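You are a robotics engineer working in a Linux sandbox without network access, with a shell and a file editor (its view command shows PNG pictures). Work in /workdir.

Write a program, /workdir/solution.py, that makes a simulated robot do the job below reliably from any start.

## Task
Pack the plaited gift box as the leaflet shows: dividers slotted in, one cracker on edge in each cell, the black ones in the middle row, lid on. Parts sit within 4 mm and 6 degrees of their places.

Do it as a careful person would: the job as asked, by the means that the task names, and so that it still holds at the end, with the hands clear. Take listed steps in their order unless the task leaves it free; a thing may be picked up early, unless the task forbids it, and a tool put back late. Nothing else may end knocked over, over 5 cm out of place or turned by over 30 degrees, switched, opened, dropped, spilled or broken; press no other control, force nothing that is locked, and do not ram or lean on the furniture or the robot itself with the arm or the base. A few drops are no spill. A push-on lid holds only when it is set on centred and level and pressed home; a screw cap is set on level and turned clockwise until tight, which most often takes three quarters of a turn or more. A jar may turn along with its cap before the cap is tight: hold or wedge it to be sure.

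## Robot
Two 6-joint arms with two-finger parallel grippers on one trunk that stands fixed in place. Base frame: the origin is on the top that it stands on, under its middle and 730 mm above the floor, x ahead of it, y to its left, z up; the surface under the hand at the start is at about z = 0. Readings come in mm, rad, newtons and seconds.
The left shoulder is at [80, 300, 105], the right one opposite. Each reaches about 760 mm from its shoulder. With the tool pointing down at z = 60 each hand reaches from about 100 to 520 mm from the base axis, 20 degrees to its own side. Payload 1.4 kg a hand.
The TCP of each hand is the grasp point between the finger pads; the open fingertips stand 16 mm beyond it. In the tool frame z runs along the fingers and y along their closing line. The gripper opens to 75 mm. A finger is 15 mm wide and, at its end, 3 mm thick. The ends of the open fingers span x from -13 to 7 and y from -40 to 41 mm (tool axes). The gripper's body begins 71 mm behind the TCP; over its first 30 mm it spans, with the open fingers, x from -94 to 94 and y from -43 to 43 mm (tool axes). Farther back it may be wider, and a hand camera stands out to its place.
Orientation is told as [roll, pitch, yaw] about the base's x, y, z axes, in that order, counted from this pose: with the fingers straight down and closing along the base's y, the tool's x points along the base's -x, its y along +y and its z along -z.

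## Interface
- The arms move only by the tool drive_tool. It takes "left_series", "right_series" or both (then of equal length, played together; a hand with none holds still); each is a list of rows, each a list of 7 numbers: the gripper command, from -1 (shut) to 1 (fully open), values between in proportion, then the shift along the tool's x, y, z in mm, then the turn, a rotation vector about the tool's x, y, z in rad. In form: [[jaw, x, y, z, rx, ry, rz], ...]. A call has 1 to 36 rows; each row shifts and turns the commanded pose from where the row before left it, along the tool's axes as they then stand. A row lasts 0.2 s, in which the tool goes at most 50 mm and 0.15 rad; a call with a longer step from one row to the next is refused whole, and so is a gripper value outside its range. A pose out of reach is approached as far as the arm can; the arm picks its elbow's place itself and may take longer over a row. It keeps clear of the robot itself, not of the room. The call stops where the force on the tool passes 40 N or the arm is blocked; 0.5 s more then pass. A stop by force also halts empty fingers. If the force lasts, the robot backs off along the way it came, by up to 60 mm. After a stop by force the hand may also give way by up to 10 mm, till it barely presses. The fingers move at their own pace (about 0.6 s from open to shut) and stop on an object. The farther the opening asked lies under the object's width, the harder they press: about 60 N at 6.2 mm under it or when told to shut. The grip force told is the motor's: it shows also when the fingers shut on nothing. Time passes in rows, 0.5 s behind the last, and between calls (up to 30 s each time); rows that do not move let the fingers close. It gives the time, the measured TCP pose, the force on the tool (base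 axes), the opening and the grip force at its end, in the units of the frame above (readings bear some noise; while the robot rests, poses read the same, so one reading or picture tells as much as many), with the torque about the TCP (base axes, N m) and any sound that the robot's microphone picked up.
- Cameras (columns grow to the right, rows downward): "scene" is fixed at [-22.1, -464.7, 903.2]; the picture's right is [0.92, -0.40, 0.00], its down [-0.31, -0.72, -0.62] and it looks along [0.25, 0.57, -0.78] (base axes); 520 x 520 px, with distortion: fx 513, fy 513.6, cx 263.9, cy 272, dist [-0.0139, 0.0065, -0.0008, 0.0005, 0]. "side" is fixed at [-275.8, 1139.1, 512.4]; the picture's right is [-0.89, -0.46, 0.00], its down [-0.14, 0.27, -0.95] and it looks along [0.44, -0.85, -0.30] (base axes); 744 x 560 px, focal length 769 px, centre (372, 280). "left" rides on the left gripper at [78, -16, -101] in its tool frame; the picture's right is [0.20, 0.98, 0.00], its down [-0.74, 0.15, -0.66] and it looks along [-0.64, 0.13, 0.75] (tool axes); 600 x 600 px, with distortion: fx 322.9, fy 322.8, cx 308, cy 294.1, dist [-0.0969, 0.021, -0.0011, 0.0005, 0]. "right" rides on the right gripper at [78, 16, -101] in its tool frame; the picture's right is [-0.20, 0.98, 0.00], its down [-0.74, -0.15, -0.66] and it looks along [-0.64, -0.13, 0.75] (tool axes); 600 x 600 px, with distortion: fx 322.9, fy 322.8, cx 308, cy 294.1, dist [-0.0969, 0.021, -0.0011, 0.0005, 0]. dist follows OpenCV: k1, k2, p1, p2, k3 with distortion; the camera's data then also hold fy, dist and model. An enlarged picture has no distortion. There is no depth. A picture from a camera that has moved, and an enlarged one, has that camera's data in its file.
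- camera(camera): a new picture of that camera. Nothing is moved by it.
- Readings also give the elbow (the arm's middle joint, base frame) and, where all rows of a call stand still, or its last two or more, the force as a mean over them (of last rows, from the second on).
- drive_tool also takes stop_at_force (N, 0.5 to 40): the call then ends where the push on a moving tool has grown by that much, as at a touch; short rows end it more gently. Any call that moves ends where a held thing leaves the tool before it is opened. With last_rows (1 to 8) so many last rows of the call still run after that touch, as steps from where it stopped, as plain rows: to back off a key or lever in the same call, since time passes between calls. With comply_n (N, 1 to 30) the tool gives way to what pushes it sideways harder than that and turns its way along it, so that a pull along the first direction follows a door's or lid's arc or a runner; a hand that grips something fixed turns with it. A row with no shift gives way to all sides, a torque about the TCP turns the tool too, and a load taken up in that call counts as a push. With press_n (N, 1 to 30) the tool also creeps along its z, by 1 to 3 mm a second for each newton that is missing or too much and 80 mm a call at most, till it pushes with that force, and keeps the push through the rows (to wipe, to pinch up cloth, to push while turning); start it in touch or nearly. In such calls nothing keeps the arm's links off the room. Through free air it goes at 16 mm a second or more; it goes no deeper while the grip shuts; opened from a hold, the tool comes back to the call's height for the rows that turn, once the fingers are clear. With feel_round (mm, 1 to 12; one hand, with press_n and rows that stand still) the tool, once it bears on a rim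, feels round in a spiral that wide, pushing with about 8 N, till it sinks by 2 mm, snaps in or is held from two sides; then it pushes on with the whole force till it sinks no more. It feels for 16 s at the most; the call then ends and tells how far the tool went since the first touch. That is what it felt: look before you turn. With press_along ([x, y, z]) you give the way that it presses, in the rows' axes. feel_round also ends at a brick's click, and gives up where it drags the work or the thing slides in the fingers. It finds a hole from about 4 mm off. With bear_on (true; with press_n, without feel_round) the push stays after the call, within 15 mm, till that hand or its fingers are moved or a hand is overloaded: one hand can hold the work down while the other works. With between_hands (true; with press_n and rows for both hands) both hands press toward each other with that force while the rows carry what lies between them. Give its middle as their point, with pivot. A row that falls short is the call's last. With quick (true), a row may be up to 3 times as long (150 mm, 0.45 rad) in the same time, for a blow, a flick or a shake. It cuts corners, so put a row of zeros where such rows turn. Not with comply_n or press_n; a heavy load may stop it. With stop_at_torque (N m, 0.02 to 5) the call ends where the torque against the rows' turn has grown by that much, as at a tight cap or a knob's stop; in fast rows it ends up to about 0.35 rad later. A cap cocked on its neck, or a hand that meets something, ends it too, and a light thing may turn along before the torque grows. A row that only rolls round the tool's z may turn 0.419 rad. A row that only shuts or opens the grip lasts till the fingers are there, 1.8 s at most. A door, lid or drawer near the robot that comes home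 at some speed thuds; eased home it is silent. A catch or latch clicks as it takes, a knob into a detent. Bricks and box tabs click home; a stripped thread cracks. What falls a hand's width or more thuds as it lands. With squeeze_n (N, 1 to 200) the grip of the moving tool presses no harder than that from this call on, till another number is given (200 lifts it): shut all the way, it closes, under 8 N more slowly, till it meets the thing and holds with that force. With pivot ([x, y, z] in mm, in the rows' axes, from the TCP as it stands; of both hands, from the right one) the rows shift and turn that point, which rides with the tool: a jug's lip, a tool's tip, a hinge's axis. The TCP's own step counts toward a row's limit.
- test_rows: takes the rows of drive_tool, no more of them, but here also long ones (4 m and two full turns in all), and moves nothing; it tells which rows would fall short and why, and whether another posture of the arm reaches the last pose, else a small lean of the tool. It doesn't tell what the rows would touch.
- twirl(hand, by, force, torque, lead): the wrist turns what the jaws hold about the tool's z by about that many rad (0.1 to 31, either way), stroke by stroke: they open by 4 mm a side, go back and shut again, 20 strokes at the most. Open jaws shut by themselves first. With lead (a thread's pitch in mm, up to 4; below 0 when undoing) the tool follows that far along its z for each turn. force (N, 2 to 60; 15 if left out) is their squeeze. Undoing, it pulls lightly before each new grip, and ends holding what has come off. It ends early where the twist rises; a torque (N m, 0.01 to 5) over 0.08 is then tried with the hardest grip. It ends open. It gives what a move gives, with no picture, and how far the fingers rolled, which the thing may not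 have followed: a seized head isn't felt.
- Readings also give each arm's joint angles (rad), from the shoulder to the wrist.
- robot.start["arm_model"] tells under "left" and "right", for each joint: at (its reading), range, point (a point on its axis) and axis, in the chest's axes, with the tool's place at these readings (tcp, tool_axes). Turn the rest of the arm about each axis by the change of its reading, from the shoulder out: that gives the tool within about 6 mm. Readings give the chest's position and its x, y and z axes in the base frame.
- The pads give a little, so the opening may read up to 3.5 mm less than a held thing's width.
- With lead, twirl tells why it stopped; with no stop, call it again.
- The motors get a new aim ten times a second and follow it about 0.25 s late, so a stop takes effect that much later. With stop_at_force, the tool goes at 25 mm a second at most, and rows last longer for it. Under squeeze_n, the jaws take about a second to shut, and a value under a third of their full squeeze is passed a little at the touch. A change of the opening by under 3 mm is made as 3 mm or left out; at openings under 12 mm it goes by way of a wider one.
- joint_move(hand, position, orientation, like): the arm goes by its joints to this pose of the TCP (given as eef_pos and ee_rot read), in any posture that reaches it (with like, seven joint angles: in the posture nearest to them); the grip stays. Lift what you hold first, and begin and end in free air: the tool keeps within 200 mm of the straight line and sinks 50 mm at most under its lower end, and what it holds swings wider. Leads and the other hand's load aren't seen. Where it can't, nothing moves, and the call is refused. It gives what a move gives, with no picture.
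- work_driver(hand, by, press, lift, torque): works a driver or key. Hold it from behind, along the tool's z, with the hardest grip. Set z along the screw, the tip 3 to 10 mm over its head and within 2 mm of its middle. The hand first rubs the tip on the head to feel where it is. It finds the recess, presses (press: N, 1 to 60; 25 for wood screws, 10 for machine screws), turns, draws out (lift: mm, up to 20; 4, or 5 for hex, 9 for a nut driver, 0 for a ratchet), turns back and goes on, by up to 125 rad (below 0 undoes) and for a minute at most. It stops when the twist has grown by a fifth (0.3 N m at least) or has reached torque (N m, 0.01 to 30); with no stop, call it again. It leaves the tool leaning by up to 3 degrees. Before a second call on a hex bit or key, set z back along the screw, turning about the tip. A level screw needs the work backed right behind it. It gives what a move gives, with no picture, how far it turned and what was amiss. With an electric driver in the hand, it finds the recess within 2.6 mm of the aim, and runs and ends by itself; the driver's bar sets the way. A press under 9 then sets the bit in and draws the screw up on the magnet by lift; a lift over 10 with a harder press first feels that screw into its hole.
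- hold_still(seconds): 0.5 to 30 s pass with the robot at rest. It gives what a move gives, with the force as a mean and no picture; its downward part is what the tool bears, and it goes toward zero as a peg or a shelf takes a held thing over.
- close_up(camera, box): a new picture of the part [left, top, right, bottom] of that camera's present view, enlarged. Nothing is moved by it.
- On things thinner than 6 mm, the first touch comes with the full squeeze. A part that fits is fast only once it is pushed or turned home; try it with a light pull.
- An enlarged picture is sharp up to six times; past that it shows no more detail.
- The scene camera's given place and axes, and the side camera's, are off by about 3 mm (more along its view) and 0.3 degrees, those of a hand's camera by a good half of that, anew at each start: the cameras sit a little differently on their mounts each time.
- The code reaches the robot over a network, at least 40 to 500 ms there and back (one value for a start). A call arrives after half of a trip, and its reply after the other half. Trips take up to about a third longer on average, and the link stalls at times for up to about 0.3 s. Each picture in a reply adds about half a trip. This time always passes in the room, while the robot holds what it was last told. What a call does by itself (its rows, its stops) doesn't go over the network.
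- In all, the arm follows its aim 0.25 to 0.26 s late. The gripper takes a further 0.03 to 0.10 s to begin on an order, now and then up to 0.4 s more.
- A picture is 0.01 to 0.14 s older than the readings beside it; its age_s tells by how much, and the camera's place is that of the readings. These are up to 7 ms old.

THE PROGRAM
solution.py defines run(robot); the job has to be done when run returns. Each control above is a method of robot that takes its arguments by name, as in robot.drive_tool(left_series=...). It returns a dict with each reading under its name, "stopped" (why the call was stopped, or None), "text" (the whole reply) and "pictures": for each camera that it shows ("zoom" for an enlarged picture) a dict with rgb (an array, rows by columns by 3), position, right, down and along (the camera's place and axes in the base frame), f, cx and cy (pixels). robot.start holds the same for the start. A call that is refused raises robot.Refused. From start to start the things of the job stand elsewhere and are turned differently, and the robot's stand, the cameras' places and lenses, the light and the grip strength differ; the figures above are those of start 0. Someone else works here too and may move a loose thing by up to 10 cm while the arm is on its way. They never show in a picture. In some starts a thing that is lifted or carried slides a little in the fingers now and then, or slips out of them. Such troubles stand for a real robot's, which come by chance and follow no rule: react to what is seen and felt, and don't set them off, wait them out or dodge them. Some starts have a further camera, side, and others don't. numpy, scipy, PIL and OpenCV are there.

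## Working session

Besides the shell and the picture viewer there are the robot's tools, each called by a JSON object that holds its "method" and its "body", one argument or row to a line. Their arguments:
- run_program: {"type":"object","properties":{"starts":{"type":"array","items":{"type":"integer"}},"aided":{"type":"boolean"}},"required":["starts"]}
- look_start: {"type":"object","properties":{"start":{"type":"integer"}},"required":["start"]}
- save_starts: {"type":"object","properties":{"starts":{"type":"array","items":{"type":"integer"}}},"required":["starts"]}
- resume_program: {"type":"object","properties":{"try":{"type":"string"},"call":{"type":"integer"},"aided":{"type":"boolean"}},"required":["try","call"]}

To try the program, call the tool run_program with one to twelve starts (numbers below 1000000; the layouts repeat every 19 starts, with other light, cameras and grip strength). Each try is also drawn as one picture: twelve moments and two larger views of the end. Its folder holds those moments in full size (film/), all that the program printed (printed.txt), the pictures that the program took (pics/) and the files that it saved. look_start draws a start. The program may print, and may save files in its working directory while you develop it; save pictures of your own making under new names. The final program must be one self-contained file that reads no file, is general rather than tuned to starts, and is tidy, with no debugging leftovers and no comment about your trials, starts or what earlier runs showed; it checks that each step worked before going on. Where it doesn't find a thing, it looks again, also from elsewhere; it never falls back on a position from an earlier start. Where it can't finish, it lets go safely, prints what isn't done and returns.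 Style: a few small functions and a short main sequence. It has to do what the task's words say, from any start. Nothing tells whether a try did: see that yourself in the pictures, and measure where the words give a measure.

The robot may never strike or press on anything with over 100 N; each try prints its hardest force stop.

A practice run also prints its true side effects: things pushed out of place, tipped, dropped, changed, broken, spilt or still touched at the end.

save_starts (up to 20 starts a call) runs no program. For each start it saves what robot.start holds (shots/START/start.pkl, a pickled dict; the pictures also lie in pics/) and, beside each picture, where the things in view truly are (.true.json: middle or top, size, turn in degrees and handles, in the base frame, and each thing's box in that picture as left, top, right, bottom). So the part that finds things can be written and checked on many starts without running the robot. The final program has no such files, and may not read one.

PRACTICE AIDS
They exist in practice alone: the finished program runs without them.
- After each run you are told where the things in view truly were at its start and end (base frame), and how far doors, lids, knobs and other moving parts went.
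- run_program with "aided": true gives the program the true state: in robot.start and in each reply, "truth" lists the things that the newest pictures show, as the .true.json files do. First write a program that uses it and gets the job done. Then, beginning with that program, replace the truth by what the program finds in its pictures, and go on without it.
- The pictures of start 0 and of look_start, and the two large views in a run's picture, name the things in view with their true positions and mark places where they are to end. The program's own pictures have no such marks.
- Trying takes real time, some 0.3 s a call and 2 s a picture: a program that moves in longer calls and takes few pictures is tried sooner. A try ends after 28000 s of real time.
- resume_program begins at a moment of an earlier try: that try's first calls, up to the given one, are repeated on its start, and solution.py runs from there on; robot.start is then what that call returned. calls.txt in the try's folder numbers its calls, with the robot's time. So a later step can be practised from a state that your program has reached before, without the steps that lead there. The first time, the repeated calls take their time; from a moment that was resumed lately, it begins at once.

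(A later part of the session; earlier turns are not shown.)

```bash
cd /workdir/dev; cat x_collect2.py; cat t_loc.py; cat x_loc.py; cat rep.py; cat mont.py; diff old1/p2_models.py p2_models.py | tail -70 | head -50; grep -n "def plan" -A25 old1/p5_plan.py
```

```text
def run(robot):
    robot=Spy(robot); P=Packer(robot); P.survey(); rng=np.random.default_rng(int(robot.start['left_eef_pos'][0]*10))
    for name,place in STEPS[:-1]:
        goal=P.box.pose@place@frame((rng.uniform(-3.5,3.5)*(name in CRACKER),0,0)); kind='put'
        part=min((t for t in P.things if t.name==name and t not in P.packed),key=lambda t:norm(t.pose[:2,3]-goal[:2,3])); P.packed.append(part)
        old=part.pose
        try:
            arm,grip,way=plan(P.arms,part,goal); note('==',name,arm.side)
            P.pick(arm,part,grip); P.place(arm,part,way)
        except Slipped: kind='slip'; print(name,'slip',end=' ')
        except Trouble as t: print(name,repr(t)[:30],end=' '); arm.hold=None; arm.set_jaws(50); P.things.remove(part); continue
        hand=arm.pose(); arm.set_jaws(75); others=P.rest([part]); views=[]; T={}
        spot=hand[:3,3]*(1,1,0)+(0,0,20) if kind=='slip' else goal[:3,3]*(1,1,0)+(0,0,45)
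        for pose in viewpoints(arm,spot,200 if kind=='slip' else 130):
            arm.travel(pose); v=arm.look(); M,sc=fit(v,others,[],frame(v.pose[:3,3]),ROUGH,tries=3)
            if sc>0.15: arm.correct(inv(M)); v.pose=inv(M)@v.pose
            if kind=='put': v=P.sight(arm,P.box)
            views.append(dict(pack_view(v),sc=sc)); T.update({tuple(t['centre']):t for t in true_of(name)})
        _pk.dump(dict(name=name,kind=kind,goal=P.box.pose@place,old=old,hand=hand,spot=spot,side=arm.side,views=views,others=pack_things(others),part=pack_things([part])[0],truth=list(T.values()),all=robot.camera(camera='scene')['truth'],box=P.box.pose),open('drops.pkl','ab'))
        if kind=='slip': P.things.remove(part)
from drops import *
sel=None
for a in sys.argv[2:]: exec(a,G); exec(a) if a[:3] in('sel','sho') else 0
D=drops('05[012]*'); GT={g['i']:g for g in pickle.load(open('gt.pkl','rb'))}; out=[]; ANY=np.diag([10,10,10,.33,.33,.33]); R=[]
for i in eval(sys.argv[1]):
    d=D[i]
    if sel and d['name'] not in sel: continue
    O=things([(n,s[0],p) for n,s,p in GT[i]['O']]); C=[G['evidence'](mkview(v),d['name'],O) for v in d['views']]; sh=d['P'].shape
    t=time.time(); cl=np.vstack([mapped(o.pose,o.shape.cloud) for o in O]); c0=d['C']+(6,-6,4); cl=cl[norm(cl-c0,axis=1)<norm(sh.corners-sh.middle,axis=1).max()+20]
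    P,sc=G['hunt'](C,sh,scatter(c0,25,8000)@frame(-sh.middle),ANY,cl)
    c=mapped(P,sh.middle); tilt=np.degrees(np.arccos(abs(P[2,1] if d['name'] in CRACKER else P[2,2]))); tt=d['T']['tilt']; tt=min(tt,180-tt)
    R.append((norm(c-d['C']),abs(tilt-tt),time.time()-t))
    if R[-1][0]>8 or R[-1][1]>15: out.append('%d%s %.2f %s t%.0f/%s'%(i,d['name'][:2],sc,','.join('%d'%x for x in (c-d['C']).round()),tilt,tt))
print(' | '.join(out),np.percentile(R,[50,90],axis=0))
def skin(corners, count=400):
    """Points spread evenly over the hull of these corners, and their normals."""
    hull = ConvexHull(corners)
    facets = corners[hull.simplices]
    areas = norm(np.cross(facets[:, 1] - facets[:, 0], facets[:, 2] - facets[:, 0]), axis=1)
    shares = (np.arange(count)[:, None] * (0.8192, 0.6710, 0.5497) + 0.5) % 1
    index = np.searchsorted(np.cumsum(areas) / areas.sum(), shares[:, 0])
    a, b = np.sqrt(shares[:, 1:2]), shares[:, 2:]
    return (1 - a) * facets[index, 0] + a * (1 - b) * facets[index, 1] + a * b * facets[index, 2], hull.equations[index, :3]

LOOKS = {'black': ((0.40, 0.14, -0.45, -0.10), (0.055, 0.075, 0.10, 0.06)), 'yellow': ((0.31, 0.73, -0.04, -0.105), (0.075, 0.10, 0.115, 0.045)),
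         'pink': ((0.75, 0.26, -0.12, -0.11), (0.14, 0.065, 0.115, 0.04)), 'long': ((0.18, 0.31, 0.03, -0.225), (0.065, 0.10, 0.17, 0.075)),
         'short': ((0.50, 0.43, -0.28, -0.2), (0.045, 0.065, 0.10, 0.05)), 'lid': ((0.38, 0.53, -0.04, -0.16), (0.17, 0.09, 0.16, 0.045))}
MIX = np.float32([[1, 0, 0], [-1, 1, 0.25], [0, -1, 0]])
FL, PEN, SUP = 2.3, 0.3, 0.01

def evened(colours):
    """Colours with the cameras' bleaching of bright places undone."""
    return np.log(-np.log(1 - np.exp(colours @ inv(MIX)).clip(1, 258) / 266)) @ MIX

def likelihood(seen, mean, spread):
    return -5 * np.log1p((((seen - mean) / spread) ** 2).sum(-1) / 6) - np.log(spread).sum(-1)

def evidence(view, name, others):
    """At half size: how much each pixel speaks for the part and against the known things, and the depth of those."""
    light = view.colours[..., 2]
    grain = cv2.medianBlur(cv2.GaussianBlur(abs(light - cv2.GaussianBlur(light, (0, 0), 3)), (0, 0), 2), 5)
    seen = np.dstack([evened(cv2.GaussianBlur(view.colours, (0, 0), 1.5)), np.log(9 * grain + 0.05) / 10])[::2, ::2]
    pixels = 2.0 * np.indices(seen.shape[:2])[::-1].reshape(2, -1).T
    depth, known, rays = (values.reshape(seen.shape[:2] + (-1,)) for values in (*cast(view, others, pixels), view.rays(pixels)))
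    ground = view.pose[:3, 3] + rays * np.minimum(depth, view.pose[2, 3] / np.maximum(-rays[..., 2:], 0.01))
    valid = (view.clear[::2, ::2] > 0) & (abs(ground[..., :2] - (305, 0)) < (EASELS - 305, 800)).all(2)
    seen[..., :3] -= np.median((seen[..., :3] - evened(known))[valid], axis=0)
    surfaces, rest = (known @ (100, 10, 20)).round(), np.full(valid.shape, FL)
    for surface in np.unique(surfaces[valid]):
        samples, near = seen[valid & (surfaces == surface)], cv2.dilate(np.uint8(surfaces == surface), np.ones((5, 5))) > 0
        mean = np.median(samples, axis=0)
        spread = np.hypot(1.48 * np.median(abs(samples - mean), axis=0), 0.03)
        rest[near] = np.maximum(rest[near], likelihood(seen[near], mean, spread))
    return np.float32(np.dstack([valid * np.tanh((likelihood(seen, *LOOKS[name]) - rest) / 2), np.minimum(depth, 9e3)]))

def clearance(points, things):
    """How far each point lies outside of the things and above the table."""
    room = points[..., 2]
    for thing in things:
        local = mapped(inv(thing.pose), points).astype(np.float32).reshape(-1, 3).T
        for planes, _ in thing.shape.parts:
            room = np.minimum(room, (planes[:, :3] @ local + planes[:, 3:]).max(0).reshape(room.shape))
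    return room

def hunt(clues, shape, seeds, spread, others=None):
    """The pose near one of the seeds at which a shape's outline covers most of what speaks for it, and a score."""
    points, normals = skin(shape.corners)
    middle, random = points.mean(0), np.random.default_rng(0)
    seeds, amounts = np.array(seeds) @ frame(middle), np.zeros((len(seeds), 6))
    for keep, step, count in zip(np.geomspace(600, 20, 16).astype(int), np.geomspace(1, 0.05, 16), np.geomspace(30, 400, 16).astype(int)):
        poses = np.tile(np.eye(4), (len(seeds), 1, 1))
        poses[:, :3, 3], poses[:, :3, :3] = (amounts * spread)[:, :3], Rotation.from_rotvec((amounts * spread)[:, 3:]).as_matrix()
        poses = seeds @ poses
        poses[:, 2, 3] = np.maximum(poses[:, 2, 3], -(poses[:, 2, :3] @ (shape.corners - middle).T).min(1) - 1)
        axes = poses[:, :3, :3].transpose(0, 2, 1)
        spots, facing = (points[:count] - middle) @ axes + poses[:, None, :3, 3], normals[:count] @ axes
        scores = -PR * (amounts ** 2).sum(1)
        for view, clue in clues:
            rays = spots - view.pose[:3, 3]
            like, behind = pick(clue, view.pixels(spots) / 2, cv2.INTER_NEAREST, cv2.BORDER_CONSTANT).transpose(2, 0, 1)
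            area = (-(facing * rays).sum(2)).clip(0) / norm(rays, axis=2)
            scores += 4 * (like * area * (rays @ view.pose[:3, 2] < behind + 4)).mean(1) / len(clues)
        if others is not None:
            room = clearance(spots[:, :120], others)
            scores -= PEN * (-room - 1).clip(0).mean(1) + SUP * (room.min(1) - 3).clip(0)
        order = np.argsort(-scores)
        best = np.repeat(np.resize(order[:keep], keep), 8)
        seeds, amounts = seeds[best], amounts[best] + random.normal(size=(len(best), 6)) * step * (np.arange(len(best)) % 8 / 5)[:, None]
    return poses[order[0]] @ frame(-middle), scores[order[0]]
PR = 0.003
ANYHOW = np.array([10, 10, 10, 0.33, 0.33, 0.33])

def scatter(spot, reach, count=30000):
    random = np.random.default_rng(0)
    poses = np.tile(np.eye(4), (count, 1, 1))
    poses[:, :3, 3], poses[:, :3, :3] = spot + random.uniform(-1, 1, (count, 3)) * reach, Rotation.random(count, random).as_matrix()
    return poses
import re,sys,numpy as np
np.set_printoptions(precision=1,suppress=True,linewidth=200)
num=lambda s:[float(x) for x in s.split()]
for run in sys.argv[1:]:
    print(run); S=open(f'runs/{run}/log.txt').read().split('\n== ')[1:]
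    for s in S:
        L=s.split('\n'); ol=[num(re.search(r'true-est \[(.*?)\]',l).group(1)) for l in L if l.startswith('OPEN') and 'true-est' in l][1:7]; E=[l for l in L if l.startswith('ERR')]; te=[num(re.search(r'true-est \[(.*?)\]',l).group(1)) for l in E[:6] if 'true-est' in l]
        g=[l for l in L if l.startswith('GRIP')]; a=[l for l in L if l.startswith('AFTER')]
        T=[w for l in L if l.startswith('      T') for w in re.findall(r'(\w+\(.*?\)y\S+ t\d+)',l) if w.startswith(L[0].split()[0])]
        print(' ',L[0].split()[0][:5].ljust(5),L[0].split()[1][0],'n',len(E),'open',np.mean(ol,0) if ol else '',*(['te',np.mean(te,0)] if te and L[0][:4] in('long','shor') else []),'last',np.array(num(re.search(r'\[(.*?)\]',E[-1]).group(1)))[:3] if E else '',T[-1][len(L[0].split()[0]):] if T else '',[l[:150] for l in L if l.startswith('TROUBLE') or 'stopped' in l] or '')
import sys,cv2,numpy as np
d=sys.argv[1]; cols=int(sys.argv[2]); sz=int(sys.argv[3]); names=sys.argv[4:]
ims=[]
for n in names:
    im=cv2.imread(f'{d}/{n}' + ('' if n.endswith(('.png','.jpg')) else '.png'))
    if im is None: im=np.zeros((sz,sz,3),np.uint8)
    s=sz/max(im.shape[:2]); im=cv2.resize(im,None,fx=s,fy=s,interpolation=cv2.INTER_AREA); o=np.zeros((sz,sz,3),np.uint8); o[:im.shape[0],:im.shape[1]]=im[:sz,:sz]
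    cv2.putText(o,n.split('/')[-1],(4,16),0,.5,(0,255,0),1); ims.append(o)
while len(ims)%cols: ims.append(np.zeros_like(ims[0]))
cv2.imwrite('/workdir/pics/a.png',np.vstack([np.hstack(ims[i:i+cols]) for i in range(0,len(ims),cols)]))
11c34
<     """Convex parts with their colours, and points along their edges and round their red tiles."""
---
>     """Convex parts with their colours, points along their edges and round their red tiles, and a cloud all over them."""
15c38,39
<         self.parts, edges = [], []
---
>         self.middle = (self.corners.min(0) + self.corners.max(0)) / 2
>         self.parts, edges, skins = [], [], []
18,19c42,44
<             planes = hull.equations.round(5) + 0.0
<             self.parts.append((np.unique(planes, axis=0).astype(np.float32), COLOUR[colour]))
---
>             planes = hull.equations
>             self.parts.append((faces(hull), COLOUR[colour]))
>             skins.append(skin(hull, hull.area / 50)[0])
28a54
>         self.cloud = np.vstack([self.points[::2], *skins])
39a66,68
>     def middle(self):
>         return mapped(self.pose, self.shape.middle)
> 
79a109
> TABLE_MIDDLE, TABLE_REACH, EASELS = np.array([305, 0, 30]), np.array([245, 750, 30]), 550
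115,120c145,182
< # How a part is handled: where the fingertips go (x, z), their least and greatest tilt, its width, the opening beyond
< # its width to let go, and the height over its place at which it begins to enter.
< Handling = collections.namedtuple('Handling', 'tips tilts width slack entry')
< HANDLING = {'long': Handling((-8, 27), (-0.1, 0.5), 3, 10, 49), 'short': Handling((0, 33), (-0.1, 0.35), 3, 10, 48),
<             'lid': Handling((0, 55), (-0.1, 0.6), 16, 14, RIM - LEDGE),
<             **dict.fromkeys(CRACKER, Handling((0, 16), (-0.35, 0.6), 23, 4, 44))}
---
> # The places in which a holder keeps a part upright.
> SEATS = ([('stand', name, frame((0, y, 5 + RADIUS))) for name in CRACKER for y in range(-56, 57, 28)]
>          + [('block', name, frame((0, y, 5))) for name in DIVIDERS for y in (-38, 0, 38)]
>          + [('box', other, place) for name, place in STEPS for other in (CRACKER if name in CRACKER else [name])])
> 
> # A grip, in the part's axes: the hand's pose, its way back, the part's width there, the opening on the way in,
> # whether the part can be packed so, and its merit.
> Grip = collections.namedtuple('Grip', 'pose back width opening packs merit')
> 
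> 
> def grips(spots, width, tilts=(-0.3, 0, 0.3), packs=False):
>     """Grips with the fingertips at these poses, whose y is the closing line and whose z is the way back."""
>     return [Grip(way @ spot @ frame(turn=(0, -tilt, 0)) @ DOWN @ frame((1.5, 0, -16)), (way @ spot)[:3, 2], width,
>                  min(width + slack, 75), packs, slack / 30 - abs(tilt - 0.2 * packs))
>             for way in BOTH_WAYS for spot in spots for tilt in tilts for slack in (20, 10)]
> 
> 
> def either_end(x, y, z, turn):
14:def plan(arms, part, goal):
15-    """The arm, the hand's pose on the part and the part's way round in its place that leave the most room."""
16-    handling, choices = HANDLING[part.name], []
17-    for arm, side, way, tilt in itertools.product(arms, (np.eye(4), HALF_TURN), (np.eye(4), HALF_TURN),
18-                                                  np.arange(*handling.tilts + np.array([0, 0.01]), 0.05)):
19-        grip = side @ frame((handling.tips[0], 0, handling.tips[1]), (0, -tilt, 0)) @ DOWN @ frame((1.5, 0, -16))
20-        poses = (part.pose, above(part.pose, 33), goal @ way, above(goal @ way, handling.entry + 20))
21-        room = min(arm.margin(pose @ grip) for pose in poses)
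22-        choices.append((10 * min(room, 0.15) + room / 2 - abs(tilt - 0.2) - 0.1 * arm.parked, room, arm, grip, goal @ way))
23-    _, room, *choice = max(choices, key=lambda choice: choice[0])
24-    if room < -0.1:
25-        raise Trouble('it is out of reach')
26-    return choice
27-
28-
29-def lookout(arm, box):
30-    """A pose on the arm's own side of the box from which its camera sees two of its walls between the open fingers."""
31-    poses = [upright(box.pose[:3, 3], (turn - np.pi / 2) * np.sign(arm.base[1])) @ frame((-220, 0, height), (0, -tilt, 0)) @ DOWN
32-             for turn in (0.6, 0.45, -0.45, 0.3, -0.3, 0) for height, tilt in ((150, 0.6), (160, 0.4), (130, 0.7))]
33-    return max(poses, key=lambda pose: min(arm.margin(pose), 0.1))
34-
35-
36-def viewpoints(arm, spot, distance):
37-    """Three poses from which the hand's camera sees a spot, from sides as unlike as the arm can reach."""
38-    poses = [upright(spot, yaw) @ frame(turn=(roll, pitch, 0)) @ DOWN @ frame((0, 0, -distance))
39-             for yaw in np.arange(12) * np.pi / 6 for roll in (-0.45, 0, 0.45) for pitch in (-0.6, -0.3, 0, 0.3)]
```

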